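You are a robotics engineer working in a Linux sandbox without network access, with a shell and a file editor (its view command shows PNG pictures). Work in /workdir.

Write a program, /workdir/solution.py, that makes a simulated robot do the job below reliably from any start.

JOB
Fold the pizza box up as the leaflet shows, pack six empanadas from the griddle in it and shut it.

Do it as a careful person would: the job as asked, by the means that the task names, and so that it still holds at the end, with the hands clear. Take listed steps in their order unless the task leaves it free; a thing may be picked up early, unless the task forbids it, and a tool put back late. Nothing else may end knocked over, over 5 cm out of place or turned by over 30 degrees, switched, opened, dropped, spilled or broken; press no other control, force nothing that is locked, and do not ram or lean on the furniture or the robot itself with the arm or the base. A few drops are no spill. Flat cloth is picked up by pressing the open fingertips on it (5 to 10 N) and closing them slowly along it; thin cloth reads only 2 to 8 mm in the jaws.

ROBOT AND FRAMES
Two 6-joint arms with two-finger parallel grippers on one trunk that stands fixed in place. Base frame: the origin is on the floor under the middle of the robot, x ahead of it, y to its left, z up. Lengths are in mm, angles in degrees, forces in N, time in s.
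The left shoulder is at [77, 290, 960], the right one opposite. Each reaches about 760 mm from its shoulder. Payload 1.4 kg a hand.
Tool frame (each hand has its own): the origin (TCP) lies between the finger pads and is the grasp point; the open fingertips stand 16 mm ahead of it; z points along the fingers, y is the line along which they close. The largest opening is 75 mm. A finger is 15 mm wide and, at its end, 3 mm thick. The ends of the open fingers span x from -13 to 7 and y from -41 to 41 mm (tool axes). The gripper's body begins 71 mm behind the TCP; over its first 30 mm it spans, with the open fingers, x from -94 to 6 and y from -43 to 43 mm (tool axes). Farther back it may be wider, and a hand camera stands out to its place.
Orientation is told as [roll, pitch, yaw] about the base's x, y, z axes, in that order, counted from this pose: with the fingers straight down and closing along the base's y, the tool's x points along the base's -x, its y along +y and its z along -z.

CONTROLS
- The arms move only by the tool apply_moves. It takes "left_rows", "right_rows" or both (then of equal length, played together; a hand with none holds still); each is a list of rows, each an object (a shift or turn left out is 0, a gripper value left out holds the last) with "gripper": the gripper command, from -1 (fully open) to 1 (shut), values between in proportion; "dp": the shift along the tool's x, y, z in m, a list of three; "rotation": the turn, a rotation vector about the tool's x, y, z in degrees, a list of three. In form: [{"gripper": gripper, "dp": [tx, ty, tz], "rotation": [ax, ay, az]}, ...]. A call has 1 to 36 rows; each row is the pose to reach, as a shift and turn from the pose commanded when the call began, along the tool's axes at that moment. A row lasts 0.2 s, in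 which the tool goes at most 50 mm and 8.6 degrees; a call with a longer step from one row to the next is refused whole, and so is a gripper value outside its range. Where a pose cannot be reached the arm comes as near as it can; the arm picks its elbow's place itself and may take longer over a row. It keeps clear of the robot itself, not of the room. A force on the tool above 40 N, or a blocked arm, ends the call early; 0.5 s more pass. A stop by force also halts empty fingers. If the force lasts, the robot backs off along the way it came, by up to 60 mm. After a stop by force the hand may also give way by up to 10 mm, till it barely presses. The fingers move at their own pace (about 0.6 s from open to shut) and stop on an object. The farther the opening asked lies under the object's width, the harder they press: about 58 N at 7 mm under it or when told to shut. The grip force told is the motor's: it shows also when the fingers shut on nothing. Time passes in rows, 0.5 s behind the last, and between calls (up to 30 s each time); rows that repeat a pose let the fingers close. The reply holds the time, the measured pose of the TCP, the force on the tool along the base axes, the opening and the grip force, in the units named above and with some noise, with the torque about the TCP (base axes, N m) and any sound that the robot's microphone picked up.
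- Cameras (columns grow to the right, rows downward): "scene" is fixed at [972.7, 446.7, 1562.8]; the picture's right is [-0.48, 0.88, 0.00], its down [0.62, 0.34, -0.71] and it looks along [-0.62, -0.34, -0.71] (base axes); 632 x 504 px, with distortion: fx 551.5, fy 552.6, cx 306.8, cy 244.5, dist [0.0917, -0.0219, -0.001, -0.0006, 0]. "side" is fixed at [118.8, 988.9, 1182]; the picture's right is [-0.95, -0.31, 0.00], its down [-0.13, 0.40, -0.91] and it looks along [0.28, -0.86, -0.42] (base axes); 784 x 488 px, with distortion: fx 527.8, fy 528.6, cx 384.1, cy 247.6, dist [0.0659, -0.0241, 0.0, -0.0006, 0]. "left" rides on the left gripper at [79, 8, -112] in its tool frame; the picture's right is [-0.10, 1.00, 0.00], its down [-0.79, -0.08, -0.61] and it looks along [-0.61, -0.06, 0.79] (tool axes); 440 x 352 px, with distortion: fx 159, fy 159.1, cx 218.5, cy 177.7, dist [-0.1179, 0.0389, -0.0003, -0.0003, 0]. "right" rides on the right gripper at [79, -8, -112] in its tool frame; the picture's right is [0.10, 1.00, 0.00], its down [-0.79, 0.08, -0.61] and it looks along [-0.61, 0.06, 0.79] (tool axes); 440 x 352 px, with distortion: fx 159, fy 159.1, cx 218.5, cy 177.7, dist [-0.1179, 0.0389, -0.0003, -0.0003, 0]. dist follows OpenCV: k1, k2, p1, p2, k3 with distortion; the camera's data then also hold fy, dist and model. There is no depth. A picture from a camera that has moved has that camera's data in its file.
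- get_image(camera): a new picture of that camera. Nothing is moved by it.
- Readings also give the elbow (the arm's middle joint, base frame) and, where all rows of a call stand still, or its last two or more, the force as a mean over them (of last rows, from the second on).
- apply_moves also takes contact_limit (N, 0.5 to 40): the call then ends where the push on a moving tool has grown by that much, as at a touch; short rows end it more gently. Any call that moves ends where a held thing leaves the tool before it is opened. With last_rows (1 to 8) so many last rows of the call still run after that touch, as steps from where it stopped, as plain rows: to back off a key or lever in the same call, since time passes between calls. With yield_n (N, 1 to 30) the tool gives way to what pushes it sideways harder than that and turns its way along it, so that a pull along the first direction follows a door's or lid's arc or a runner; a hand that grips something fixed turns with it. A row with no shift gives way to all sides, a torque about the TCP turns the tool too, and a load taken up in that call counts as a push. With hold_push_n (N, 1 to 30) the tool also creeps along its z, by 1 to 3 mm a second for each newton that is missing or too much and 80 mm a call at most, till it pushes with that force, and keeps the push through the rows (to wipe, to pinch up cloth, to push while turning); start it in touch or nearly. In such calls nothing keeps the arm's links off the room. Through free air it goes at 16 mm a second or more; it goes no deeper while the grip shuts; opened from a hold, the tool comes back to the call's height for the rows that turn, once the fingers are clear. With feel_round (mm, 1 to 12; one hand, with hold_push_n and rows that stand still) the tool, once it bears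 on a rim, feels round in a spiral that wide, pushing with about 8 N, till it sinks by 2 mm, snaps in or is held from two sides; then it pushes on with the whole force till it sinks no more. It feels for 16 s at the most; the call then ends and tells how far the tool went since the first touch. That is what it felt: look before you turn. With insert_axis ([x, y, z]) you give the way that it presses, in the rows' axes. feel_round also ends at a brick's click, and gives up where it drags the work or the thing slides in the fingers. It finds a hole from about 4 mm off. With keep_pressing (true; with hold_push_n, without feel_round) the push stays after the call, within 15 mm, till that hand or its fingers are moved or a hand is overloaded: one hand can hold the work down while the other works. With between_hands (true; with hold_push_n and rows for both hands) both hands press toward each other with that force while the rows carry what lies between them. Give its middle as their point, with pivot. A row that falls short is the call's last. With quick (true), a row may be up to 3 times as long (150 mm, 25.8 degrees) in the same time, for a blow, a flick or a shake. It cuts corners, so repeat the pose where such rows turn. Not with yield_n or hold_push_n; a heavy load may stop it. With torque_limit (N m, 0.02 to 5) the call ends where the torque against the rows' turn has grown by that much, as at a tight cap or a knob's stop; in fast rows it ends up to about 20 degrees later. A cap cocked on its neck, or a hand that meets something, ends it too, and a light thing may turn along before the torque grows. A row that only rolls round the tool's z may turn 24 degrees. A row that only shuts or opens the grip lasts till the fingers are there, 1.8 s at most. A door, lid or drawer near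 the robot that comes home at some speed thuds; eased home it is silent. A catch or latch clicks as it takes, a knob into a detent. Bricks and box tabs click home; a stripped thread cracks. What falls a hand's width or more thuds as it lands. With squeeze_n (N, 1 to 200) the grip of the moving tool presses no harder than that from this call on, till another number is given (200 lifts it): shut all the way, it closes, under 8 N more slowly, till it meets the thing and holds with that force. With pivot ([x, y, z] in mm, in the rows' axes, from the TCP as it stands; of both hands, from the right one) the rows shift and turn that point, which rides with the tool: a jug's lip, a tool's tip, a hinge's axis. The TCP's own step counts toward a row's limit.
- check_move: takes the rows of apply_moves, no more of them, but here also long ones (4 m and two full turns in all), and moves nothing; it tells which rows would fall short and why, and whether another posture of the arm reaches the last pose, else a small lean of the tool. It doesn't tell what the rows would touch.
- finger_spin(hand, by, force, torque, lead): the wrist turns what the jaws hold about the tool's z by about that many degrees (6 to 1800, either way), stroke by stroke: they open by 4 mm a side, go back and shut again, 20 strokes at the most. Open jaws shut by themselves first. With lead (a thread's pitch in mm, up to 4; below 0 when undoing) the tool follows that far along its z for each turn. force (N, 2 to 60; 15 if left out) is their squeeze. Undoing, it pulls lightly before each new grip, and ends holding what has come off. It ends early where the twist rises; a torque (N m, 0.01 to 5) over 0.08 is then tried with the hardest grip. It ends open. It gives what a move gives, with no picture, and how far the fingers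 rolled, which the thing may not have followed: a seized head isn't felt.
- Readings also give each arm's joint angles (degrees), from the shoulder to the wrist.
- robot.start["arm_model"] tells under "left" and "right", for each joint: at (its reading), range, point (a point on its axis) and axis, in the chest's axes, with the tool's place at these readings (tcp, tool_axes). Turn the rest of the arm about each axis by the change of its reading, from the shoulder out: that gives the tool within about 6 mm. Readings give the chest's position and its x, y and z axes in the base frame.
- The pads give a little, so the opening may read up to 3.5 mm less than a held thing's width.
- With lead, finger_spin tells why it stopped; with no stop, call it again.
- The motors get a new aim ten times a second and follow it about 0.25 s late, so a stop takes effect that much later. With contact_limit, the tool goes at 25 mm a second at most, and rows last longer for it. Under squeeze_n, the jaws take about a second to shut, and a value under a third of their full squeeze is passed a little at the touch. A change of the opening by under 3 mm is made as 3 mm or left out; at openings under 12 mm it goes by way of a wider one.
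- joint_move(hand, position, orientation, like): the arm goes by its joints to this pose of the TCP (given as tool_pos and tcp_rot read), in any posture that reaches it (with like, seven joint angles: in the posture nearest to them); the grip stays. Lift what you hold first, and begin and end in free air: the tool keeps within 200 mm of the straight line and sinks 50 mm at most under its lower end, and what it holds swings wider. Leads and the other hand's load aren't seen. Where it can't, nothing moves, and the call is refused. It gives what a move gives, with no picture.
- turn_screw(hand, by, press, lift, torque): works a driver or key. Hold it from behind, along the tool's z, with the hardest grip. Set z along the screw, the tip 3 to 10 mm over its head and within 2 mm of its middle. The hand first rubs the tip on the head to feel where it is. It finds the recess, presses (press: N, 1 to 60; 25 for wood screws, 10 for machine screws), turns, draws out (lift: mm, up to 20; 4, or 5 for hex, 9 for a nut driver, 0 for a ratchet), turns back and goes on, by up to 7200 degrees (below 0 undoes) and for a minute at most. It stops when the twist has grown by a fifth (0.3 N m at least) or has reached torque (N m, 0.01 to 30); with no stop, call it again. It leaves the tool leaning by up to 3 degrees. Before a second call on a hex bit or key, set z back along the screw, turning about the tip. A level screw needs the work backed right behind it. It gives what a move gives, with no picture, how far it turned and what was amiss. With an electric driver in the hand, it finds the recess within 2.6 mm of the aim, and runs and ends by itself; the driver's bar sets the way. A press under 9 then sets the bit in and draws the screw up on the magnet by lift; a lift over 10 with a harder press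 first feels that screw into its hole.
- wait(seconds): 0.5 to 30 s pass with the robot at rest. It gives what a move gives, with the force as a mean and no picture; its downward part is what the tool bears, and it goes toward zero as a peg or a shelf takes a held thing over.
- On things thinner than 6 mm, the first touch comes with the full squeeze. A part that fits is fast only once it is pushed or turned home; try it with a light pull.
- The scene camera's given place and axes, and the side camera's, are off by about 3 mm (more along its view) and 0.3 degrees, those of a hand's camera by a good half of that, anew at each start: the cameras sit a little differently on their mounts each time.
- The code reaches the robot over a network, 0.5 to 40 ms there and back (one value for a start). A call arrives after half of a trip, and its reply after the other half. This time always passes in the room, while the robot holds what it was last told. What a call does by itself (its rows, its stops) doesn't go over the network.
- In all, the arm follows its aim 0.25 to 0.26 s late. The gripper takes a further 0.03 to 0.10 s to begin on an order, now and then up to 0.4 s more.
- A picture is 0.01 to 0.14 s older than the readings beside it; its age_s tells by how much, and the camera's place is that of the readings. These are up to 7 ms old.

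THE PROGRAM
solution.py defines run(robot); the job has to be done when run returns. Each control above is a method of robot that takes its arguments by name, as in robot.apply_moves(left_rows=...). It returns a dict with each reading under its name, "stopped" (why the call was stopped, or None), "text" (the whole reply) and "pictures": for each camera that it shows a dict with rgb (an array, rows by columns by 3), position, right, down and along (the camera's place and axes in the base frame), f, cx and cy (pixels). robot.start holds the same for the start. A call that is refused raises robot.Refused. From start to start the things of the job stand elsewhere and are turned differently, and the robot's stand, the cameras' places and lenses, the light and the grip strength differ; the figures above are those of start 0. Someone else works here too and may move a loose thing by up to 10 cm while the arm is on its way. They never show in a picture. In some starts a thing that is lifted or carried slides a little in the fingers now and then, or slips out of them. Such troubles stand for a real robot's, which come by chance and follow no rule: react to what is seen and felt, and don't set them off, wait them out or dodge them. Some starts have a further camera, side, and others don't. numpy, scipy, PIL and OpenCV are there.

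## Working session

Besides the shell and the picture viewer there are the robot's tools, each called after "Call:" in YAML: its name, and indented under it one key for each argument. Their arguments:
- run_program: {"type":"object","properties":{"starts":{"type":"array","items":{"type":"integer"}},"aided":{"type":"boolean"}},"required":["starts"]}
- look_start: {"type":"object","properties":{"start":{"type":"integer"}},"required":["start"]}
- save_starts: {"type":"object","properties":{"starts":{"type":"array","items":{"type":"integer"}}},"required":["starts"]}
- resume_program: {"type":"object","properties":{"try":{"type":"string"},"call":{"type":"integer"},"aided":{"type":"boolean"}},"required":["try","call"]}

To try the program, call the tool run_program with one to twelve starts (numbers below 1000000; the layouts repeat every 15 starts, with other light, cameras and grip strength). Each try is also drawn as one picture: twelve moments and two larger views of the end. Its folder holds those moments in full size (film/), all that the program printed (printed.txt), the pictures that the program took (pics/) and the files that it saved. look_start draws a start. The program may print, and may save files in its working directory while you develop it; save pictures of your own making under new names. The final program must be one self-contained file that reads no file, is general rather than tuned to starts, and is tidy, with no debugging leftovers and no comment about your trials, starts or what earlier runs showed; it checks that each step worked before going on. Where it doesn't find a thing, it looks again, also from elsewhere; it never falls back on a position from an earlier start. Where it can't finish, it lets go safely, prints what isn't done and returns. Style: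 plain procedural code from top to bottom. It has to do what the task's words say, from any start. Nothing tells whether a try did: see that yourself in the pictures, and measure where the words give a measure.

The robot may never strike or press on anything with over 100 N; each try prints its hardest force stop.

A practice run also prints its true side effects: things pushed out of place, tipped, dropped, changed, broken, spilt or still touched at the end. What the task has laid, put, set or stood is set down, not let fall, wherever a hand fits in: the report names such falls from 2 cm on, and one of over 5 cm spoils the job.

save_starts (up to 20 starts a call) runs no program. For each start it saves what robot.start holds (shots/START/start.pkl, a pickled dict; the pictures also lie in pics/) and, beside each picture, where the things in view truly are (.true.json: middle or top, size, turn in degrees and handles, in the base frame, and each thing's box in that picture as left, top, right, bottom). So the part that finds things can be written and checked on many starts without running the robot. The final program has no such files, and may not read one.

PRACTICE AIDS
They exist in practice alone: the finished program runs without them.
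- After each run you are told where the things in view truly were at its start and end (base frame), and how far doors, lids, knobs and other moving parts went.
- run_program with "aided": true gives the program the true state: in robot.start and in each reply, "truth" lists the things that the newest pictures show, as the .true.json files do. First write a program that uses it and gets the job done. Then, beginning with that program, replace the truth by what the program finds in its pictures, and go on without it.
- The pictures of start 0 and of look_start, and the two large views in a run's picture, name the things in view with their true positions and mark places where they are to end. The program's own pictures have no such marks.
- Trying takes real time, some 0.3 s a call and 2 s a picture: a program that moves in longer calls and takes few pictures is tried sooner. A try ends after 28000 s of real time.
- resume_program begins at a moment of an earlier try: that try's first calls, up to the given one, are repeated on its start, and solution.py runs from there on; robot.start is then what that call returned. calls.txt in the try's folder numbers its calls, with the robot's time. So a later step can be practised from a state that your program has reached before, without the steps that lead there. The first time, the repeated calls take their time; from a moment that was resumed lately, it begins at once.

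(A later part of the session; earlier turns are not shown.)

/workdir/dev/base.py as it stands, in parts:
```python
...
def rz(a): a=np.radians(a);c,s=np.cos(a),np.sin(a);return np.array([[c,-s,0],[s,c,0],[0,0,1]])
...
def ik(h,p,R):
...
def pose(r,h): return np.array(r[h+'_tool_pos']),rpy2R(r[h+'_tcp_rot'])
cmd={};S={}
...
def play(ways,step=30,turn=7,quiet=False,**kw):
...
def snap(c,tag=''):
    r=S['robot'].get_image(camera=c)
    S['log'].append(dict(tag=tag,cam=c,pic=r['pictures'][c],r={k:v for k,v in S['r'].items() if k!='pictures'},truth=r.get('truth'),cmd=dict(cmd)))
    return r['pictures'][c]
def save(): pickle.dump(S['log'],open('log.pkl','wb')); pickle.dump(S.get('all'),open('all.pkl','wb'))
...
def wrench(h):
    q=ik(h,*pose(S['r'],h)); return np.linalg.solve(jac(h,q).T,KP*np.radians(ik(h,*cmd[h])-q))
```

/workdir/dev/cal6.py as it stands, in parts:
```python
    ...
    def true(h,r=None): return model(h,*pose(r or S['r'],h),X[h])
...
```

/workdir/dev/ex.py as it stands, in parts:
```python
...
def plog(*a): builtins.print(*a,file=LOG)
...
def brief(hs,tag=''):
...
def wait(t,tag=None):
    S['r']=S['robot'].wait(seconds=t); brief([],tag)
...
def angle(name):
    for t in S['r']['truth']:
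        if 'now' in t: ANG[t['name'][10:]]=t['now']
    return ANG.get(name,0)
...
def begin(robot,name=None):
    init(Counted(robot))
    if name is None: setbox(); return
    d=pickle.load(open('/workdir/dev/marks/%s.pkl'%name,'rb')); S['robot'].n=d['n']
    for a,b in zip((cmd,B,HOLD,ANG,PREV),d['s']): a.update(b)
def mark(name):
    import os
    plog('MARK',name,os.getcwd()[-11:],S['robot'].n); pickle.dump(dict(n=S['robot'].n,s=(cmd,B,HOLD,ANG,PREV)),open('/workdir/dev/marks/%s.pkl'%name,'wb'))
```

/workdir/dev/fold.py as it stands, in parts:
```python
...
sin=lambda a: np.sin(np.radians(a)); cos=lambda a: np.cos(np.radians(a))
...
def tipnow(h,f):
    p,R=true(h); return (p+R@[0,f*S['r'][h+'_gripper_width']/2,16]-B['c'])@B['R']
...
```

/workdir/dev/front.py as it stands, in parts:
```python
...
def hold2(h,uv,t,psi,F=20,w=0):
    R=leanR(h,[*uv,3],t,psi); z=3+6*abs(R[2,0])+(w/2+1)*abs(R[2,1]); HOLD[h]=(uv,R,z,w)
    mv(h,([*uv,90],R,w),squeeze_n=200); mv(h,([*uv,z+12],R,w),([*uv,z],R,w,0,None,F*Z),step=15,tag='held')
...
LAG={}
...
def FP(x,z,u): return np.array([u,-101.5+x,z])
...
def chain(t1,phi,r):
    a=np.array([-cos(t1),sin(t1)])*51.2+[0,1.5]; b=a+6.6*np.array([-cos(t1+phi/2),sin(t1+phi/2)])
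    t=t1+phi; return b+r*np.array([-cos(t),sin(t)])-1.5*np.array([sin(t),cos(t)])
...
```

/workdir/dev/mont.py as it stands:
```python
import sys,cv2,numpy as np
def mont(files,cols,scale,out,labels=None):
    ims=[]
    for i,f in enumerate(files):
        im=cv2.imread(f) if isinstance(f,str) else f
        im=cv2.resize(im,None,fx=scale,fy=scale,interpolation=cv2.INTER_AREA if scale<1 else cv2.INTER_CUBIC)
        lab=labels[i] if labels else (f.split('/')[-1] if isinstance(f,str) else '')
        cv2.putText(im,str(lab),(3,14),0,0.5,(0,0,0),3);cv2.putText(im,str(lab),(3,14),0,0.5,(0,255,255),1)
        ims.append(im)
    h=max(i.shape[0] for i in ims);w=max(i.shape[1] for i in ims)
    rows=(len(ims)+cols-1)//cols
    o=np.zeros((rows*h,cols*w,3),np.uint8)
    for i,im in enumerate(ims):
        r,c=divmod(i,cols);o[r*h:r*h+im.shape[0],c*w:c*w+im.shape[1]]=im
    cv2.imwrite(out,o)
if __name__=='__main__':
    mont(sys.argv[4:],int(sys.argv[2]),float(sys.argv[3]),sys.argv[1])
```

Call:
resume_program:
  try: "045_start6"
  call: 151
  aided: true

```text
start 6: the program ran to its end; ended at 250 s after 30 calls; force stops 0; side effects: wj box is still touched; wj box inner is still touched; picture: runs/046_start6/film.png
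truly, at the start (base frame, mm): pizza box middle [408.0, 156.0, 741.0], turned 8.0 degrees; empanada middle [358.0, -203.0, 757.0], turned -6.0 degrees; pizza box inside top [408.0, 158.0, 743.0], turned 8.0 degrees; empanada middle [460.0, -205.0, 757.0], turned 5.0 degrees; empanada middle [359.0, -125.0, 757.0], turned 3.0 degrees; empanada middle [563.0, -207.0, 757.0], turned -3.0 degrees; empanada middle [462.0, -127.0, 757.0], turned -4.0 degrees; empanada middle [565.0, -129.0, 757.0], turned 4.0 degrees; pizza box left side middle [283.0, 138.0, 741.0], turned to 0.0 degrees (shut 90.0, open 0.0); pizza box left front ear middle [301.0, 12.0, 741.0], turned to -0.0 degrees (shut 90.0, open 0.0); pizza box front wall middle [427.0, 30.0, 741.0], turned to -0.0 degrees (shut 90.0, open 0.0); pizza box wall top middle [431.0, 2.0, 741.0], turned to -0.0 degrees (shut 90.0, open 0.0); pizza box inner wall middle [435.0, -27.0, 741.0], turned to 0.0 degrees (shut 90.0, open 0.0); pizza box left back ear middle [265.0, 263.0, 741.0], turned to 0.0 degrees (shut 90.0, open 0.0); pizza box back wall middle [390.0, 282.0, 741.0], turned to -0.0 degrees (shut 90.0, open 0.0); griddle middle [461.0, -168.0, 745.0], turned -91.0 degrees
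truly, at the end (base frame, mm): pizza box middle [403.0, 221.0, 741.0], turned 4.0 degrees; empanada middle [358.0, -203.0, 757.0], turned -6.0 degrees; pizza box inside top [403.0, 223.0, 743.0], turned 4.0 degrees; empanada middle [460.0, -205.0, 757.0], turned 5.0 degrees; empanada middle [359.0, -125.0, 757.0], turned 3.0 degrees; empanada middle [563.0, -207.0, 757.0], turned -3.0 degrees; empanada middle [462.0, -127.0, 757.0], turned -4.0 degrees; empanada middle [565.0, -129.0, 757.0], turned 4.0 degrees; pizza box inner wall middle [410.0, 133.0, 817.0], turned to 3.6 degrees (shut 90.0, open 0.0); pizza box wall top middle [411.0, 115.0, 795.0], turned to 43.4 degrees (shut 90.0, open 0.0); pizza box back wall middle [394.0, 348.0, 742.0], turned to 0.0 degrees (shut 90.0, open 0.0); pizza box front wall middle [411.0, 116.0, 767.0], turned to 82.2 degrees (shut 90.0, open 0.0); pizza box left front ear middle [314.0, 120.0, 780.0], turned to 96.9 degrees (shut 90.0, open 0.0); pizza box left back ear middle [298.0, 321.0, 778.0], turned to 71.6 degrees (shut 90.0, open 0.0); pizza box right back ear middle [492.0, 338.0, 778.0], turned to 65.6 degrees (shut 90.0, open 0.0); pizza box left side middle [285.0, 212.0, 761.0], turned to 49.4 degrees (shut 90.0, open 0.0)
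truly, parts that move: pizza box left side turns from 90 (shut) to 0 (open) degrees: 0 at the start, 0 to 63.1 on the way, 49.4 at the end; pizza box left front ear turns from 90 (shut) to 0 (open) degrees: -0 at the start, -0 to 159.3 on the way, 96.9 at the end; pizza box front wall turns from 90 (shut) to 0 (open) degrees: -0 at the start, -0 to 123.3 on the way, 82.2 at the end; pizza box wall top turns from 90 (shut) to 0 (open) degrees: -0 at the start, -0 to 76.6 on the way, 43.4 at the end; pizza box inner wall turns from 90 (shut) to 0 (open) degrees: 0 at the start, 0 to 13.2 on the way, 3.6 at the end; pizza box left back ear turns from 90 (shut) to 0 (open) degrees: 0 at the start, 0 to 71.6 on the way, 71.6 at the end; pizza box back wall turns from 90 (shut) to 0 (open) degrees: -0 at the start, -0 to -0 on the way, 0 at the end; pizza box right front ear turns from 90 (shut) to 0 (open) degrees: 65.3 at the start, 65.3 to 141.6 on the way, 141.6 at the end
```

```bash
cd /workdir; ./lg 16 200; d=$(ls -d runs/*/ | tail -1); python3 dev/mont.py dev/out/a.png 4 0.8 $d/pics/*_right.png
```

```text
/workdir/runs/046_start6/
(88, 105) [35.8 50.9] [ 0.   2.2 -4.1]
--- roll
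in: r [  -9 -198   31] F[ 0  1 -1] w0/44.6 
a: r [ -11 -151   66] F[1 4 3] w0/44.9 IW=8 WT=15 FW=45
b: r [ -12 -133   60][ -11 -103   85] F[ 5  8 -4] w40/0.1 IW=7 FW=84 LFE=87 RFE=86
c: r [ -11 -123   53][-12 -81  83] F[ 5  8 -4] w52/0.0 FW=98 LFE=110 RFE=110
d: r [ -11 -112   50][-11 -67  75] F[ 3  6 -5] w52/0.1 WT=23 IW=12 FW=105 LFE=128 RFE=130
e: r [ -11 -102   47][-11 -58  67] F[ 7  9 -6] w48/0.5 WT=31 IW=13 FW=110 LFE=147 LS=59
MARK roll /046_start6 164
phi120: r [-11 -90  39][-11 -54  51] F[ 2  4 -8] w38/1.4 WT=59 FW=114 LFE=154 LS=56
phi135: r [-11 -86  38][-12 -53  46] F[  3   6 -10] w34/4.2 WT=66 IW=12 FW=116 LFE=156 LS=53
phi150: r [-10 -83  38][-11 -56  43] F[ 7 10 -9] w27/3.7 WT=74 IW=10 FW=120 LFE=159 LS=48
phi165: r [ -9 -78  42][ -9 -59  43] F[ 9 12 -8] w19/2.4 GAP36 WT=77 FW=123 IW=7 LS=43
shut: r [ -4 -69  50] F[ 0 -2 -9] w0/44.8 GAP36 WT=53 IW=3 LFE=151 LS=42
open: r [ -2 -78  53][ -3 -39  59] F[ 2 -3 -6] w40/0.0 GAP30 IW=4 WT=51 FW=117 LFE=141 RFE=142
rest: WT=43 FW=82 LFE=97 LS=49
```

```bash
cd /workdir
cat >> dev/front.py <<'EOF'
def plough(u=-10,lam=35,p=-15,top=120):
    h='right'; R=ori(0,lam,p); z0=1.7+6*sin(-p)*cos(lam); plog('--- plough')
    def T(f):
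        if f<55: s=np.interp(f,[5,55],[6,22]); return FP(-51.2-57*cos(f)+s*sin(lam),max(z0,57*sin(f)-s*cos(lam)+2),u)
        return FP(-51.2-35*cos(f)-3*sin(f),2+35*sin(f)-2*cos(f),u)
    mv(h,(FP(-120,70,u),R,75,-1)); mv(h,(FP(-120,12,u),R,75,-1),(FP(-120,z0,u),R,75,-1,None,3*Z),step=12,tag='land')
    mv(h,(T(5),R,75,-1,None,3*Z+[0,5,0]),step=5,tag='push')
    mv(h,*[(T(f),R,75,-1,None,[0,6,0]) for f in(12,20,28)],step=6,tag='28'); snap(h)
    mv(h,*[(T(f),R,75,-1,None,[0,4,-1]) for f in(37,46,55)],step=6,tag='55'); snap(h)
    mv(h,*[(T(f),R,75,-1,None,[0,3,-1.5]) for f in(66,78,90)],step=8,tag='90'); snap(h)
    mv(h,*[(T(f),R,75,-1,None,[0,2.5,-3]) for f in np.linspace(100,top,3)],step=8,tag='top'); snap(h)
    mv(h,(T(90),R,75,-1),(T(60),R,75,-1),(FP(-105,35,u),R,75,-1),(FP(-125,80,u),R,75,-1),step=20); snap(h); wait(.5,'rest')
def roll(u=-10,p=-32,r=28):
    h='right'; plog('--- roll'); O=lambda l: ori(0,l,p)
    def C(t1,f):
        t=t1+f; return np.array([-cos(t1),sin(t1)])*51.2+[0,1.5]+(r+6.6)*np.array([-cos(t),sin(t)])-4*np.array([sin(t),cos(t)])
    mv(h,(FP(-110,70,u),O(45),0,1),squeeze_n=60); mv(h,(FP(-100,32,u),O(45),0,1),(FP(*C(0,55),u),O(45),0,1),tag='in',step=15)
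    def way(t1,f,l,w,F=2.5): return (FP(*C(t1,f),u),O(l),w,1,None,F*np.array([0,cos(t1),-sin(t1)]))
    mv(h,way(5,70,45,0,1),way(12,80,45,0),way(30,85,45,0),tag='a',step=8); snap(h)
    mv(h,way(45,85,42,15),way(60,85,38,30),tag='b',step=8); snap(h)
    mv(h,way(75,88,32,46),tag='c',step=6); snap(h)
    mv(h,way(87,95,25,44,3),tag='d',step=6); snap(h); snap('side'); mark('roll')
    for phi,l,D,Fv in((110,20,5,0),(125,15,7,1),(140,10,8,2),(155,5,7,2),(168,0,5,2)):
        U=chain(90,phi,r); w=(U[0]+2)/cos(l)
        mv(h,(FP(*U,u),O(l),w,1,None,D*Z,[0,Fv,0]),tag='phi%d'%phi,step=4,turn=3); snap(h)
    snap('side')
    mv(h,*[(FP(8,20,u),O(0),10,1,1,3*Z,[0,1,0])]*5,tag='shut'); snap(h); snap('side')
    mv(h,*[(FP(20,20,u),O(0),40,1)]*3,tag='open'); mv(h,(FP(20,100,u),O(0),40,1)); snap(h); snap('side'); wait(.5,'rest')
EOF
cat > solution.py <<'EOF'
import sys; sys.path.insert(0,'/workdir/dev')
from front import *
def run(robot):
    begin(robot,'iw'); h='left'
    try:
        mv(h,([0,40,120],ori(0),75))
        hold2(h,(10,55),12,0,w=75)
        plough(); mark('plough')
        roll(p=-32)
    except Far: pass
    save()
EOF
./dry
```

```text
dry end: rest: 
```

Call:
resume_program:
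  try: "044_start6"
  call: 137
  aided: true

```text
start 6: the program ran to its end; ended at 252 s after 47 calls; force stops 0; side effects: wj box is still touched; picture: runs/047_start6/film.png
truly, at the start (base frame, mm): pizza box middle [408.0, 156.0, 741.0], turned 8.0 degrees; empanada middle [358.0, -203.0, 757.0], turned -6.0 degrees; pizza box inside top [408.0, 158.0, 743.0], turned 8.0 degrees; empanada middle [460.0, -205.0, 757.0], turned 5.0 degrees; empanada middle [359.0, -125.0, 757.0], turned 3.0 degrees; empanada middle [563.0, -207.0, 757.0], turned -3.0 degrees; empanada middle [462.0, -127.0, 757.0], turned -4.0 degrees; empanada middle [565.0, -129.0, 757.0], turned 4.0 degrees; pizza box left side middle [283.0, 138.0, 741.0], turned to 0.0 degrees (shut 90.0, open 0.0); pizza box left front ear middle [301.0, 12.0, 741.0], turned to -0.0 degrees (shut 90.0, open 0.0); pizza box front wall middle [427.0, 30.0, 741.0], turned to -0.0 degrees (shut 90.0, open 0.0); pizza box wall top middle [431.0, 2.0, 741.0], turned to -0.0 degrees (shut 90.0, open 0.0); pizza box inner wall middle [435.0, -27.0, 741.0], turned to 0.0 degrees (shut 90.0, open 0.0); pizza box left back ear middle [265.0, 263.0, 741.0], turned to 0.0 degrees (shut 90.0, open 0.0); pizza box back wall middle [390.0, 282.0, 741.0], turned to -0.0 degrees (shut 90.0, open 0.0); griddle middle [461.0, -168.0, 745.0], turned -91.0 degrees
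truly, at the end (base frame, mm): pizza box middle [403.0, 221.0, 741.0], turned 4.0 degrees; empanada middle [358.0, -203.0, 757.0], turned -6.0 degrees; pizza box inside top [403.0, 223.0, 743.0], turned 4.0 degrees; empanada middle [460.0, -205.0, 757.0], turned 5.0 degrees; empanada middle [359.0, -125.0, 757.0], turned 3.0 degrees; empanada middle [563.0, -207.0, 757.0], turned -3.0 degrees; empanada middle [462.0, -127.0, 757.0], turned -4.0 degrees; empanada middle [565.0, -129.0, 757.0], turned 4.0 degrees; pizza box back wall middle [394.0, 348.0, 741.0], turned to 0.0 degrees (shut 90.0, open 0.0); pizza box left front ear middle [323.0, 109.0, 777.0], turned to 75.0 degrees (shut 90.0, open 0.0); pizza box left back ear middle [307.0, 321.0, 777.0], turned to 71.6 degrees (shut 90.0, open 0.0); pizza box front wall middle [413.0, 94.0, 743.0], turned to 2.9 degrees (shut 90.0, open 0.0); pizza box right back ear middle [483.0, 337.0, 775.0], turned to 65.6 degrees (shut 90.0, open 0.0); pizza box wall top middle [415.0, 65.0, 745.0], turned to 7.6 degrees (shut 90.0, open 0.0); pizza box left side middle [290.0, 213.0, 764.0], turned to 63.0 degrees (shut 90.0, open 0.0); pizza box inner wall middle [417.0, 38.0, 751.0], turned to 2.7 degrees (shut 90.0, open 0.0)
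truly, parts that move: pizza box left side turns from 90 (shut) to 0 (open) degrees: 0 at the start, 0 to 63.1 on the way, 63 at the end; pizza box left front ear turns from 90 (shut) to 0 (open) degrees: -0 at the start, -0 to 75 on the way, 75 at the end; pizza box front wall turns from 90 (shut) to 0 (open) degrees: -0 at the start, -0 to 19.6 on the way, 2.9 at the end; pizza box wall top turns from 90 (shut) to 0 (open) degrees: -0 at the start, -0 to 20.3 on the way, 7.6 at the end; pizza box inner wall turns from 90 (shut) to 0 (open) degrees: 0 at the start, 0 to 11.9 on the way, 2.7 at the end; pizza box left back ear turns from 90 (shut) to 0 (open) degrees: 0 at the start, 0 to 71.6 on the way, 71.6 at the end; pizza box back wall turns from 90 (shut) to 0 (open) degrees: -0 at the start, -0 to -0 on the way, 0 at the end; pizza box right front ear turns from 90 (shut) to 0 (open) degrees: 65.3 at the start, 65.3 to 65.3 on the way, 65.3 at the end
```

```bash
cd /workdir; ./lg 30 200
```

```text
/workdir/runs/047_start6/
held: l [-4 20  3][-4 95  2] F[  2   1 -20] w75/0.1 box=403,220,741/4/0
--- plough
land: r [ -12 -226    4][ -11 -165   47] F[ 1  2 -6] w75/0.0 
push: r [ -16 -203    5][ -15 -142   49] F[ 4  6 -5] w75/0.0 IW=1 WT=6
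28: r [ -12 -189   17][ -12 -128   62] F[-1  4  2] w75/0.1 box=403,221,741/4/0 IW=7 WT=13 FW=6
55: r [ -12 -187   21][ -10 -124   62] F[1 7 0] w75/0.2 IW=8 WT=15 FW=7
90: r [ -13 -166   31][ -12 -104   72] F[ 6  9 -1] w75/0.1 IW=12 WT=20 FW=16
top: r [ -17 -154   19][-15 -90  59] F[ 5  8 -1] w75/0.2 IW=11 FW=20
rest: IW=3 WT=8 FW=5
MARK plough /047_start6 154
--- roll
in: r [ -10 -178   28] F[ 1  2 -1] w0/44.7 
a: r [ -19 -130   54] F[-1 -1  3] w0/44.1 
b: r [ -19 -129   40][ -19 -105   58] F[ 2  3 -1] w30/0.1 
c: r [ -21 -130   28][-20 -90  51] F[ 4  5 -1] w46/0.0 
d: r [ -22 -124   20][-22 -84  36] F[ 6  8 -1] w43/0.1 
MARK roll /047_start6 165
phi110: r [ -28 -127   11][-27 -92  20] F[ 3  4 -2] w36/0.1 FW=4
phi125: r [ -28 -125    8][-28 -92  14] F[ 4  7 -4] w33/0.0 FW=0
phi140: r [ -29 -122    7][-29 -94  10] F[ 6  9 -5] w28/0.3 
phi155: r [ -29 -121    8][-29 -99   8] F[ 4  8 -4] w22/1.3 
phi168: r [ -24 -111    9][-25 -94   9] F[ 1  3 -2] w16/0.0 FW=3
shut: r [-19 -98   9] F[-5 -8 -1] w0/42.7 
open: r [ -13 -120   15][-13 -80  15] F[ -8 -13   1] w40/0.1 
rest: 
```

```bash
cd /workdir; cat >> dev/front.py <<'EOF'
def plough(u=-15,lam=35,p=-15,p2=-30,top=108):
    h='right'; R=ori(0,lam,p); z0=1.7+6*sin(-p)*cos(lam); plog('--- plough'); R2=ori(0,lam,p2)
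    def T(f,s): return FP(-55-53*cos(f)+s*sin(lam),max(z0,53*sin(f)-s*cos(lam)+2),u)
    mv(h,(FP(-120,70,u),R,75,-1),squeeze_n=40); mv(h,(FP(-120,12,u),R,75,-1),(FP(-120,z0,u),R,75,-1,None,3*Z),step=12,tag='land')
    mv(h,(T(5,6),R,75,-1,None,3*Z+[0,5,0]),step=5,tag='push')
    mv(h,*[(T(f,s),R,75,-1,None,[0,6,0]) for f,s in((14,9),(23,13),(32,17))],step=6,tag='32'); snap(h)
    mv(h,(T(40,20),R2,30,-1,None,[0,4,-1]),step=6,turn=4,tag='40'); snap(h)
    mv(h,(T(45,21),R2,12,-1,None,[0,3,-2]),(T(50,22),R2,7,-1,None,[0,2,-3]),*[(T(55,22),R2,3,-1,1,[0,2,-3])]*4,step=6,tag='shut'); snap(h)
    d=tipnow(h,0)-FP(-57,1.5,u); r=np.linalg.norm(d[1:]); plog('r',r)
    way=[(FP(-57-r*cos(f),1.5+r*sin(f),u),ori(0,90-f,p2),3,0,1,4*Z) for f in np.linspace(55,top,9)]
    mv(h,*way[:6],tag='mid'); mv(h,*way[6:],*way[-1:]*5,tag='top'); snap(h)
    mv(h,*way[::-1],tag='back'); a=way[0]
    mv(h,*[(a[0],a[1],40,0)]*2,(a[0]+[0,-30,45],a[1],40,0),(FP(-125,90,u),R,40,0),step=20); snap(h); wait(.5,'rest')
EOF
./dry
```

```text
dry end: rest: 
```

Call:
resume_program:
  try: "044_start6"
  call: 137
  aided: true

```text
start 6: the program ran to its end; ended at 262 s after 49 calls; force stops 0; side effects: wj box is still touched; picture: runs/048_start6/film.png
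truly, at the start (base frame, mm): pizza box middle [408.0, 156.0, 741.0], turned 8.0 degrees; empanada middle [358.0, -203.0, 757.0], turned -6.0 degrees; pizza box inside top [408.0, 158.0, 743.0], turned 8.0 degrees; empanada middle [460.0, -205.0, 757.0], turned 5.0 degrees; empanada middle [359.0, -125.0, 757.0], turned 3.0 degrees; empanada middle [563.0, -207.0, 757.0], turned -3.0 degrees; empanada middle [462.0, -127.0, 757.0], turned -4.0 degrees; empanada middle [565.0, -129.0, 757.0], turned 4.0 degrees; pizza box left side middle [283.0, 138.0, 741.0], turned to 0.0 degrees (shut 90.0, open 0.0); pizza box left front ear middle [301.0, 12.0, 741.0], turned to -0.0 degrees (shut 90.0, open 0.0); pizza box front wall middle [427.0, 30.0, 741.0], turned to -0.0 degrees (shut 90.0, open 0.0); pizza box wall top middle [431.0, 2.0, 741.0], turned to -0.0 degrees (shut 90.0, open 0.0); pizza box inner wall middle [435.0, -27.0, 741.0], turned to 0.0 degrees (shut 90.0, open 0.0); pizza box left back ear middle [265.0, 263.0, 741.0], turned to 0.0 degrees (shut 90.0, open 0.0); pizza box back wall middle [390.0, 282.0, 741.0], turned to -0.0 degrees (shut 90.0, open 0.0); griddle middle [461.0, -168.0, 745.0], turned -91.0 degrees
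truly, at the end (base frame, mm): pizza box middle [393.0, 284.0, 741.0], turned 4.0 degrees; empanada middle [358.0, -203.0, 757.0], turned -6.0 degrees; pizza box inside top [393.0, 286.0, 743.0], turned 4.0 degrees; empanada middle [460.0, -205.0, 757.0], turned 5.0 degrees; empanada middle [359.0, -125.0, 757.0], turned 3.0 degrees; empanada middle [563.0, -207.0, 757.0], turned -3.0 degrees; empanada middle [462.0, -127.0, 757.0], turned -4.0 degrees; empanada middle [565.0, -129.0, 757.0], turned 4.0 degrees; pizza box inner wall middle [406.0, 118.0, 769.0], turned to 59.4 degrees (shut 90.0, open 0.0); pizza box wall top middle [405.0, 129.0, 744.0], turned to 10.9 degrees (shut 90.0, open 0.0); pizza box front wall middle [403.0, 157.0, 742.0], turned to 2.0 degrees (shut 90.0, open 0.0); pizza box left front ear middle [313.0, 172.0, 777.0], turned to 74.9 degrees (shut 90.0, open 0.0); pizza box left side middle [280.0, 276.0, 764.0], turned to 63.0 degrees (shut 90.0, open 0.0); pizza box right side middle [505.0, 293.0, 765.0], turned to 66.2 degrees (shut 90.0, open 0.0); pizza box back wall middle [383.0, 411.0, 742.0], turned to 0.0 degrees (shut 90.0, open 0.0); pizza box right front ear middle [488.0, 183.0, 776.0], turned to 70.7 degrees (shut 90.0, open 0.0)
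truly, parts that move: pizza box left side turns from 90 (shut) to 0 (open) degrees: 0 at the start, 0 to 63.1 on the way, 63 at the end; pizza box left front ear turns from 90 (shut) to 0 (open) degrees: -0 at the start, -0 to 77 on the way, 74.9 at the end; pizza box front wall turns from 90 (shut) to 0 (open) degrees: -0 at the start, -0 to 16 on the way, 2 at the end; pizza box wall top turns from 90 (shut) to 0 (open) degrees: -0 at the start, -0 to 25.4 on the way, 10.9 at the end; pizza box inner wall turns from 90 (shut) to 0 (open) degrees: 0 at the start, 0 to 105.3 on the way, 59.4 at the end; pizza box left back ear turns from 90 (shut) to 0 (open) degrees: 0 at the start, 0 to 71.6 on the way, 71.6 at the end; pizza box back wall turns from 90 (shut) to 0 (open) degrees: -0 at the start, -0 to -0 on the way, 0 at the end; pizza box right front ear turns from 90 (shut) to 0 (open) degrees: 65.3 at the start, 65.3 to 77 on the way, 70.7 at the end
```

```bash
cd /workdir; ./lg 30 200
```

```text
/workdir/runs/048_start6/
held: l [-4 20  3][-4 95  2] F[  4   1 -20] w75/0.1 box=403,220,741/4/0
--- plough
land: r [ -18 -225    5][ -17 -163   47] F[ 2  2 -6] w75/0.3 
push: r [ -19 -203    5][ -19 -142   49] F[ 2  6 -4] w75/0.0 IW=1 WT=6
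32: r [ -15 -185   17][ -16 -124   62] F[1 5 2] w75/0.3 IW=7 WT=14 FW=8
40: r [ -18 -177   20][ -18 -153   38] F[-3  0  2] w30/1.0 IW=8 WT=16 FW=12
shut: r [ -20 -168   26] F[-1  0  0] w2/35.2 IW=20 WT=24 FW=9
r 26.456152079424275
mid: r [ -19 -161   24] F[ 4  6 -3] w2/35.4 IW=59 WT=25 FW=2
top: r [ -19 -153   22] F[ 8 13 -3] w2/35.6 IW=82 FW=0
back: r [ -20 -172   17] F[-4 -6 -1] w2/35.7 IW=44 WT=10 FW=1
rest: IW=42
MARK plough /048_start6 156
--- roll
in: r [ -10 -179   26] F[ 1  1 -1] w0/41.3 IW=43 WT=11
a: r [ -11 -154   41] F[2 7 2] w0/41.7 box=403,221,741/4/0 IW=74 WT=20 FW=11
b: r [ -13 -151   31][ -12 -127   47] F[ 5  9 -2] w30/0.1 IW=103 WT=24 FW=16 LFE=77 RFE=77
c: r [ -14 -155   23][ -12 -114   43] F[ 4  9 -4] w46/1.7 IW=88 WT=16 FW=0 LFE=75 RFE=71
d: r [ -14 -152   22][ -12 -111   35] F[ 4 11 -6] w43/2.0 IW=94 WT=17
MARK roll /048_start6 167
phi110: r [ -14 -150   21][ -13 -114   28] F[ 3  9 -8] w36/1.8 IW=99 WT=19
phi125: r [ -15 -148   20][ -13 -115   24] F[ 3  8 -9] w33/2.7 IW=105
phi140: r [ -12 -155   23][ -12 -129   22] F[0 0 0] w26/1.6 box=403,222,742/4/0 IW=84 WT=14 stopped in row 2 (right hand): the held thing left the tool; the commanded pose is now the measured one
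phi155: r [ -25 -112    6][-25 -90   7] F[-3 -1 -3] w22/0.4 box=397,267,742/3/0 IW=71 WT=13
phi168: r [ -25 -101    9][-25 -86   9] F[ 8 14 -1] w16/0.5 box=396,277,742/3/0 IW=73 WT=14 FW=1
shut: r [-23 -95  10] F[ 0  1 -1] w2/57.6 box=393,284,742/4/0 WT=16 FW=0
open: r [ -15 -113   11][-15 -72  13] F[-1 -1  3] w40/0.1 IW=59 WT=11 FW=2
rest: box=393,284,741/4/0
```

```bash
cd /workdir/dev; cat > t.py <<'EOF'
from cal6 import *
import base
for run in('046','048'):
  A=pickle.load(open(f'../runs/{run}_start6/all.pkl','rb')); c=np.array([403,220.5,740]); Rb=rz(4); ang={}
  for cm,r in A:
    for t in r['truth']:
        if 'now' in t: ang[t['name'][10:]]=t['now']
    h='right'; S['r']=r; cmd.update(cm); w=wrench(h); p,R=true(h); p=(p-c)@Rb; F=w[:3]@Rb; M=w[3:]@Rb
    a,b,d=[ang.get(k,0) for k in('front wall','wall top','inner wall')]
    if p[2]>130: continue
    e=lambda t: np.array([0,-np.cos(np.radians(t)),np.sin(np.radians(t))])
    H1=np.array([0,-101.5,1.5]);H2=H1+51.2*e(a);H3=H2+6.6*e(a+b)
    print('%4.0f %4.0f %4.0f'%(a,b,d),F.round(),'M',[round(-(M[0]*1000+np.cross(p-H,F)[0])) for H in(H1,H2,H3)],'lag',ik(h,*cm[h])-ik(h,*pose(r,h)),'q3 %.0f'%ik(h,*pose(r,h))[2],r[h+'_gripper_width'])
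EOF
python3 t.py
```

```text
  15    8    3 [-5. -1. -2.] M [-1096, -967, -951] lag [ 0.2  0.3  0.8 -0.9  0.3  0.4] q3 132 0.0
  15    8    3 [ 0.  1. -1.] M [-110, -85, -83] lag [ 0.3  0.1 -0.1 -0.4 -0.4  0.2] q3 129 0.0
  45   15    8 [1. 4. 3.] M [1300, 1021, 985] lag [ 1.  -0.7 -0.9 -0.6 -2.4  0.8] q3 122 0.0
  84   15    7 [ 5.  8. -4.] M [1124, 744, 689] lag [ 0.9  1.1 -0.7 -0.2 -0.7  0.4] q3 114 39.6
  98   15    7 [ 5.  8. -4.] M [1410, 987, 929] lag [ 0.8  1.3 -0.5  0.6 -0.5 -0.3] q3 108 51.7
 105   23   12 [ 3.  6. -5.] M [1026, 667, 615] lag [ 0.6  1.8  0.2  1.3 -0.2 -0.3] q3 100 51.7
 110   31   13 [ 7.  9. -6.] M [2301, 1746, 1676] lag [ 0.4  2.6  0.2  3.1  0.3 -0.6] q3 94 48.0
 114   59   13 [ 2.  4. -8.] M [1381, 1011, 956] lag [ 0.3  3.1  1.4  4.9  0.7 -1. ] q3 85 38.1
 116   66   12 [  3.   6. -10.] M [1552, 1079, 1017] lag [ 0.4  3.7  1.5  3.9 -0.3 -0.9] q3 79 33.7
 120   74   10 [ 7. 10. -9.] M [2682, 2024, 1983] lag [ 0.2  3.7  1.   3.1 -0.8 -0.6] q3 73 27.3
 123   77    7 [ 8. 12. -8.] M [3340, 2599, 2578] lag [ 0.   3.5  0.7  1.7 -0.9 -0.2] q3 67 18.7
 123   53    3 [ 0. -2. -9.] M [-448, -628, -687] lag [-0.3  3.   1.8  1.3 -0.5 -0.2] q3 67 0.0
 117   51    4 [ 2. -3. -6.] M [-114, -97, -129] lag [-1.4  2.3  1.6  4.7  2.  -0.7] q3 68 39.8
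  83   44    4 [5. 8. 4.] M [2658, 2245, 2219] lag [ 0.  -0.3 -0.9  0.4  0.1 -0.2] q3 64 40.0
  -0    5    0 [ 1.  2. -2.] M [-112, 6, 20] lag [ 0.2  0.6  0.1 -0.5  0.1  0.5] q3 105 75.0
  -0    5    0 [ 2.  2. -6.] M [-900, -595, -556] lag [ 0.1  1.5  0.4 -0.1  0.6 -0.1] q3 108 74.8
  -0    6    1 [ 2.  6. -4.] M [-241, -20, 4] lag [ 1.2  0.9 -0.3 -2.2 -1.7  0.7] q3 106 75.0
   8   14    7 [1. 5. 2.] M [715, 579, 555] lag [ 1.3 -0.8 -1.  -2.7 -3.1  0.7] q3 104 75.0
  12   16    8 [-3.  0.  2.] M [53, -43, -55] lag [ 0.6 -0.6 -0.  -1.1 -1.3  0.4] q3 120 30.1
   9   24   20 [-1.  0.  0.] M [493, 479, 476] lag [ 0.3  0.2  0.3  2.   0.9 -0.9] q3 120 2.2
   2   25   59 [ 4.  6. -3.] M [1683, 1816, 1814] lag [ 0.3  1.4  0.   2.2  1.  -0.5] q3 90 2.2
   0   25   82 [ 8. 13. -3.] M [3203, 3330, 3310] lag [ 0.2  1.4 -0.3  0.3 -0.5  0.1] q3 58 2.2
   1   10   44 [-4. -6. -1.] M [-933, -880, -866] lag [-0.6  0.5  1.5  2.7  0.9 -0.9] q3 120 2.2
   1   10   42 [ 7.  1. -0.] M [674, 674, 672] lag [-0.3  0.5 -0.6  0.7 -0.2 -0.2] q3 110 40.3
   1   10   42 [-3. -0. -4.] M [-1367, -1158, -1132] lag [ 0.1  0.6  0.7 -1.   0.3  0.3] q3 130 0.0
   1   11   43 [ 1.  1. -1.] M [23, 53, 55] lag [ 0.3  0.1 -0.2 -0.3 -0.3  0.1] q3 126 0.0
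  11   20   74 [2. 7. 2.] M [1312, 1153, 1118] lag [ 1.5 -0.5 -1.2 -1.3 -2.8  1.1] q3 121 0.0
  16   24  103 [ 5.  9. -2.] M [1155, 1137, 1109] lag [ 1.3  0.5 -1.2 -1.4 -3.2  0.6] q3 113 29.5
  -0   16   88 [ 4.  9. -4.] M [939, 1139, 1146] lag [ 1.4  0.9 -0.9 -2.2 -3.   1. ] q3 107 45.8
  -0   17   94 [ 4. 11. -6.] M [1119, 1439, 1456] lag [ 1.6  1.6 -0.7 -3.4 -3.4  1.4] q3 98 43.1
  -0   19   99 [ 3.  9. -8.] M [699, 1091, 1119] lag [ 1.4  2.2 -0.  -2.4 -4.2  1.3] q3 92 36.5
  -0   19  105 [ 3.  8. -9.] M [367, 832, 871] lag [ 1.3  2.7  0.4 -2.3 -5.5  1.1] q3 87 33.0
   0   14   84 [0. 0. 0.] M [0, 0, 0] lag [0. 0. 0. 0. 0. 0.] q3 81 25.5
  -0   13   71 [-3. -1. -3.] M [-462, -333, -315] lag [ 0.6  0.7  0.6  0.   0.1 -0.2] q3 75 21.6
   1   14   73 [ 8. 14. -1.] M [3696, 3719, 3699] lag [ 0.4  0.8 -0.9  0.8  1.3 -0.5] q3 69 15.6
   0   16   73 [ 0.  1. -1.] M [438, 487, 491] lag [ 0.1  0.3  0.1 -0.   2.1 -0.8] q3 69 2.2
   2   11   59 [-1. -1.  3.] M [192, 38, 20] lag [-0.2 -0.8 -0.2  1.7  2.3 -0.8] q3 70 40.3
   2   11   59 [19. 27.  9.] M [9849, 9329, 9229] lag [ 0.   0.3 -2.4  3.3  2.4 -0.5] q3 65 40.3
```

```bash
cd /workdir; cat >> dev/front.py <<'EOF'
def track(h,ws,tag=None,gain=.8,cap=11,reset=False,**kw):
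    if reset or h not in LAG: LAG[h]=np.zeros(6)
    way=[]
    for w in ws:
        a,A,g=W(h,*w); q=ik(h,*W(h,*w[:5])[:2]); d=ik(h,a,A)-q+LAG[h]; d*=min(1,cap/max(abs(d).max(),1e-6)); way.append((*fk(h,q+d),g))
    r=play({h:way},quiet=True,**kw); e=tipnow(h,w[3])-w[0]; brief([h],tag and tag+' e%s lag%s'%(e.round().astype(int),d.round().astype(int))); chk(r)
    LAG[h]=np.clip(LAG[h]+gain*(q-ik(h,*pose(r,h))),-cap,cap); return e
def roll(u=-10,p=-32,r=27,F=5):
    h='right'; plog('--- roll'); O=lambda l: ori(0,l,p)
    def C(t1,f):
        t=t1+f; return np.array([-cos(t1),sin(t1)])*57.5+[0,1.5]+r*np.array([-cos(t),sin(t)])-4*np.array([sin(t),cos(t)])
    mv(h,(FP(-110,70,u),O(45),0,1),squeeze_n=60); mv(h,(FP(-100,30,u),O(45),0,1),(FP(*C(3,48),u),O(45),0,1),tag='in',step=15)
    def way(t1,f,l,w,F=F): return (FP(*C(t1,f),u),O(l),w,1,None,F*np.array([0,cos(t1),-sin(t1)]))
    track(h,[way(10,70,45,0,3)],'10',reset=True,step=6)
    for a in((20,80,45,0),(32,85,45,0),(44,85,42,10),(56,85,38,22),(68,88,34,36),(78,92,30,42),(86,98,25,42)):
        track(h,[way(*a)],'%d'%a[0],step=6); snap(h)
    snap('side'); mark('roll')
    for phi,l,D,Fv in((112,20,6,0),(126,15,7,1),(140,10,8,2),(154,5,7,3),(168,0,5,3)):
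        U=chain(90,phi,r); w=(U[0]+2)/cos(l)
        track(h,[(FP(*U,u),O(l),w,1,None,D*Z,[0,Fv,0])],tag='phi%d'%phi,step=4,turn=3); snap(h)
    snap('side')
    mv(h,*[(FP(8,24,u),O(0),10,1,1,3*Z,[0,1,0])]*5,tag='shut'); snap(h); snap('side')
    mv(h,*[(FP(20,20,u),O(0),40,1)]*3,tag='open'); mv(h,(FP(20,100,u),O(0),40,1)); snap(h); snap('side'); wait(.5,'rest')
EOF
cat > solution.py <<'EOF'
import sys; sys.path.insert(0,'/workdir/dev')
from front import *
def run(robot):
    begin(robot,'plough'); h='left'
    try:
        roll(p=-32)
    except Far: pass
    save()
EOF
./dry
```

```text
dry end: rest: 
```

Call:
resume_program:
  try: "048_start6"
  call: 156
  aided: true

```text
start 6: the program ran to its end; ended at 263 s after 37 calls; force stops 0; side effects: wj box is still touched; picture: runs/049_start6/film.png
truly, at the start (base frame, mm): pizza box middle [408.0, 156.0, 741.0], turned 8.0 degrees; empanada middle [358.0, -203.0, 757.0], turned -6.0 degrees; pizza box inside top [408.0, 158.0, 743.0], turned 8.0 degrees; empanada middle [460.0, -205.0, 757.0], turned 5.0 degrees; empanada middle [359.0, -125.0, 757.0], turned 3.0 degrees; empanada middle [563.0, -207.0, 757.0], turned -3.0 degrees; empanada middle [462.0, -127.0, 757.0], turned -4.0 degrees; empanada middle [565.0, -129.0, 757.0], turned 4.0 degrees; pizza box left side middle [283.0, 138.0, 741.0], turned to 0.0 degrees (shut 90.0, open 0.0); pizza box left front ear middle [301.0, 12.0, 741.0], turned to -0.0 degrees (shut 90.0, open 0.0); pizza box front wall middle [427.0, 30.0, 741.0], turned to -0.0 degrees (shut 90.0, open 0.0); pizza box wall top middle [431.0, 2.0, 741.0], turned to -0.0 degrees (shut 90.0, open 0.0); pizza box inner wall middle [435.0, -27.0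, 741.0], turned to 0.0 degrees (shut 90.0, open 0.0); pizza box left back ear middle [265.0, 263.0, 741.0], turned to 0.0 degrees (shut 90.0, open 0.0); pizza box back wall middle [390.0, 282.0, 741.0], turned to -0.0 degrees (shut 90.0, open 0.0); griddle middle [461.0, -168.0, 745.0], turned -91.0 degrees
truly, at the end (base frame, mm): pizza box middle [403.0, 221.0, 741.0], turned 4.0 degrees; empanada middle [358.0, -203.0, 757.0], turned -6.0 degrees; pizza box inside top [403.0, 223.0, 743.0], turned 4.0 degrees; empanada middle [460.0, -205.0, 757.0], turned 5.0 degrees; empanada middle [359.0, -125.0, 757.0], turned 3.0 degrees; empanada middle [563.0, -207.0, 757.0], turned -3.0 degrees; empanada middle [462.0, -127.0, 757.0], turned -4.0 degrees; empanada middle [565.0, -129.0, 757.0], turned 4.0 degrees; pizza box back wall middle [394.0, 348.0, 741.0], turned to 0.0 degrees (shut 90.0, open 0.0); pizza box left front ear middle [323.0, 109.0, 777.0], turned to 75.3 degrees (shut 90.0, open 0.0); pizza box inner wall middle [415.0, 57.0, 772.0], turned to 62.3 degrees (shut 90.0, open 0.0); pizza box left back ear middle [307.0, 321.0, 777.0], turned to 71.6 degrees (shut 90.0, open 0.0); pizza box front wall middle [412.0, 94.0, 744.0], turned to 4.9 degrees (shut 90.0, open 0.0); pizza box right back ear middle [483.0, 337.0, 775.0], turned to 65.6 degrees (shut 90.0, open 0.0); pizza box wall top middle [414.0, 65.0, 747.0], turned to 9.7 degrees (shut 90.0, open 0.0); pizza box left side middle [290.0, 213.0, 764.0], turned to 63.0 degrees (shut 90.0, open 0.0)
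truly, parts that move: pizza box left side turns from 90 (shut) to 0 (open) degrees: 0 at the start, 0 to 63.1 on the way, 63 at the end; pizza box left front ear turns from 90 (shut) to 0 (open) degrees: -0 at the start, -0 to 78.8 on the way, 75.3 at the end; pizza box front wall turns from 90 (shut) to 0 (open) degrees: -0 at the start, -0 to 14.3 on the way, 4.9 at the end; pizza box wall top turns from 90 (shut) to 0 (open) degrees: -0 at the start, -0 to 25.4 on the way, 9.7 at the end; pizza box inner wall turns from 90 (shut) to 0 (open) degrees: 0 at the start, 0 to 118.9 on the way, 62.3 at the end; pizza box left back ear turns from 90 (shut) to 0 (open) degrees: 0 at the start, 0 to 71.6 on the way, 71.6 at the end; pizza box back wall turns from 90 (shut) to 0 (open) degrees: -0 at the start, -0 to -0 on the way, 0 at the end; pizza box right front ear turns from 90 (shut) to 0 (open) degrees: 65.3 at the start, 65.3 to 78.8 on the way, 71.1 at the end
```

```bash
cd /workdir; ./lg 30 200
```

```text
/workdir/runs/049_start6/
--- roll
in: r [ -11 -180   23] F[ 1  2 -1] w0/42.2 
10 e[-3 -3 -6] lag[ 1  0  0 -1 -2  0]: r [ -13 -169   32] F[0 3 2] w0/41.5 IW=51 WT=14 FW=6
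20 e[-3 -5 -9] lag[ 1  0  0 -1 -2  1]: r [ -13 -159   40] F[-1  5  3] w0/41.6 box=403,221,741/4/0 IW=64 WT=18 FW=11
32 e[-4 -3 -7] lag[ 1  0  0  0 -2  1]: r [ -14 -145   50] F[2 4 2] w0/41.2 IW=84 WT=22 FW=9
44 e[ -4 -10 -12] lag[ 1  0  0  0 -3  0]: r [ -15 -147   46][ -14 -139   53] F[0 6 2] w10/0.1 IW=86 WT=23 FW=14
56 e[-4 -4 -8] lag[ 1  0 -1  0 -2  0]: r [ -15 -137   48][ -14 -119   61] F[-2  3  1] w22/1.2 IW=93 WT=21 RFE=72
68 e[-4 -7 -3] lag[ 1  0  0 -1 -1  0]: r [ -15 -137   47][ -14 -107   67] F[ 6  9 -2] w36/1.8 IW=94 FW=12 RFE=71
78 e[-4 -7 -6] lag[ 1  1 -1 -1 -1  0]: r [ -14 -132   40][-14 -94  60] F[ 5  9 -3] w42/1.4 IW=109 FW=10 WT=22 RFE=74
86 e[ -3 -10  -8] lag[ 1  1 -1 -2 -1  1]: r [ -14 -127   37][-13 -88  53] F[ 8 12 -3] w42/1.1 IW=119 LFE=79 RFE=79
MARK roll /049_start6 174
phi112 e[ 0 16  3] lag[ 1  1 -1 -2 -2  1]: r [ -9 -87  37][-10 -54  51] F[ 2  4 -1] w35/0.1 FW=5 LFE=75 IW=62 WT=10 RFE=71
phi126 e[-4 10  1] lag[ 1  1  0 -1 -1  0]: r [-14 -93  33][-14 -63  42] F[ 4  7 -1] w32/0.1 
phi140 e[-4 11 -2] lag[ 1  1  0 -1 -1  0]: r [-14 -93  28][-14 -66  34] F[ 3  4 -1] w28/0.1 
phi154 e[ 4 19 10] lag[ 1  0 -1 -3 -1  0]: r [ -6 -84  37][ -6 -63  40] F[2 3 0] w21/0.1 
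phi168 e[ 8 13 15] lag[ 0 -1 -1 -2  0  0]: r [ -2 -90  41][ -2 -74  42] F[3 4 0] w15/0.2 
shut: r [-17 -98  16] F[ 3  5 -1] w0/40.2 
open: r [ -14 -122   15][-14 -82  14] F[1 0 1] w40/0.1 
rest: 
```

```bash
cd /workdir
cat >> dev/front.py <<'EOF'
def plough(u=-15,lam=35,p=-15,p2=-30,top=110):
    h='right'; R=ori(0,lam,p); z0=1.7+6*sin(-p)*cos(lam); plog('--- plough'); R2=ori(0,lam,p2)
    def T(f,s): return FP(-55-53*cos(f)+s*sin(lam),max(z0,53*sin(f)-s*cos(lam)+2),u)
    mv(h,(FP(-120,70,u),R,75,-1),squeeze_n=40); mv(h,(FP(-120,12,u),R,75,-1),(FP(-120,z0,u),R,75,-1,None,3*Z),step=12,tag='land')
    mv(h,(T(5,6),R,75,-1,None,3*Z+[0,5,0]),step=5,tag='push')
    mv(h,*[(T(f,s),R,75,-1,None,[0,6,0]) for f,s in((14,9),(23,13),(32,17))],step=6,tag='32')
    mv(h,(T(40,20),R2,30,-1,None,[0,4,-1]),step=6,turn=4,tag='40')
    mv(h,(T(45,21),R2,12,-1,None,[0,3,-2]),(T(50,22),R2,7,-1,None,[0,2,-3]),*[(T(55,22),R2,3,-1,1,[0,2,-3])]*4,step=6,tag='shut'); snap(h)
    d=tipnow(h,0)-FP(-57,6,u); r=np.linalg.norm(d[1:]); plog('r',r)
    P=lambda t1,f,F: (FP(-56.5*cos(t1)-r*cos(f),4+56.5*sin(t1)+r*sin(f),u),ori(0,90-f,p2),3,0,1,F)
    way=[P(0,f,4*Z) for f in np.linspace(55,top,9)]
    mv(h,*way[:6],tag='mid'); mv(h,*way[6:],*way[-1:]*5,tag='top'); snap(h)
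    mv(h,*[P(t,f,5*np.array([0,sin(t),cos(t)])*min(1,t/20)) for t,f in((8,100),(16,97),(24,95),(32,95),(40,95),(48,97))],tag='lift'); snap(h)
    a=P(22,75,None); mv(h,P(35,85,None),a,tag='back')
    mv(h,*[(a[0],a[1],40,0)]*2,(a[0]+[0,-15,50],a[1],40,0),(FP(-110,110,u),R,40,0),step=20); snap(h); wait(.5,'rest')
def raisewall(u=-10,p=-30,lam=45):
    h='right'; R=ori(0,lam,p); plog('--- raise'); t0=angle('front wall')
    def T(t): 
        if t<55: return FP(-53*cos(t)+14*sin(lam)-5,max(6,53*sin(t)-14*cos(lam)-2),u)
        return FP(-38*cos(t)-4.5*sin(t),1.5+38*sin(t)-4.5*cos(t),u)
    mv(h,(FP(-95,70,u),R,0),squeeze_n=60); mv(h,(FP(-75,8,u),R,0),(T(t0)+[0,-4,0],R,0),step=12,tag='in')
    way=lambda t: (T(t),R,0,0,None,5.5*np.array([0,sin(t),cos(t)]))
    for i,t in enumerate((t0+10,45,60,72,82,90)): track(h,[way(t)],'t%d'%t,reset=i==0,step=5)
    snap(h); mv(h,(T(70),R,0),(T(50)+[0,-15,0],R,0),(FP(-75,50,u),R,0),step=12); snap(h); wait(.5,'rest')
def roll(u=-10,p=-32,r=27):
    h='right'; plog('--- roll'); O=lambda l: ori(0,l,p)
    def C(t1,f):
        t=t1+f; return np.array([-cos(t1),sin(t1)])*57.5+[0,1.5]+r*np.array([-cos(t),sin(t)])-4*np.array([sin(t),cos(t)])
    t0=angle('front wall'); f0=angle('wall top')+angle('inner wall')
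    mv(h,(FP(*C(t0,f0)+[-20,5],u),O(45),0,1),squeeze_n=60); mv(h,(FP(*C(t0,f0),u),O(45),0,1),tag='in',step=8)
    def way(t1,f,l,w,F): return (FP(*C(t1,f),u),O(l),w,1,None,F*np.array([0,sin(t1+f-10),cos(t1+f-10)]))
    for i,a in enumerate(((56,64,45,15,2),(65,76,40,32,3.5),(73,88,34,44,5),(81,98,28,42,6),(88,106,24,39,7))):
        track(h,[way(*a)],'%d'%a[0],step=6,reset=i==0); snap(h)
    snap('side'); mark('roll')
    for phi,l,D,Fv in((118,18,7,1),(130,14,8,2),(142,10,8,3),(154,5,7,4),(168,0,5,4)):
        U=chain(90,phi,r); w=(U[0]+2)/cos(l)
        track(h,[(FP(*U,u),O(l),w,1,None,D*Z,[0,Fv,0])],tag='phi%d'%phi,step=4,turn=3); snap(h)
    snap('side')
    mv(h,*[(FP(8,24,u),O(0),10,1,1,3*Z,[0,1,0])]*5,tag='shut'); snap(h); snap('side')
    mv(h,*[(FP(20,20,u),O(0),40,1)]*3,tag='open'); mv(h,(FP(20,100,u),O(0),40,1)); snap(h); snap('side'); wait(.5,'rest')
EOF
cat > solution.py <<'EOF'
import sys; sys.path.insert(0,'/workdir/dev')
from front import *
def run(robot):
    begin(robot,'iw'); h='left'
    try:
        mv(h,([0,40,120],ori(0),75))
        hold2(h,(10,55),12,0,w=75)
        plough(); mark('plough'); raisewall(); mark('raised')
        roll(p=-32)
    except Far: pass
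    save()
EOF
./dry
```

```text
dry end: rest: 
```

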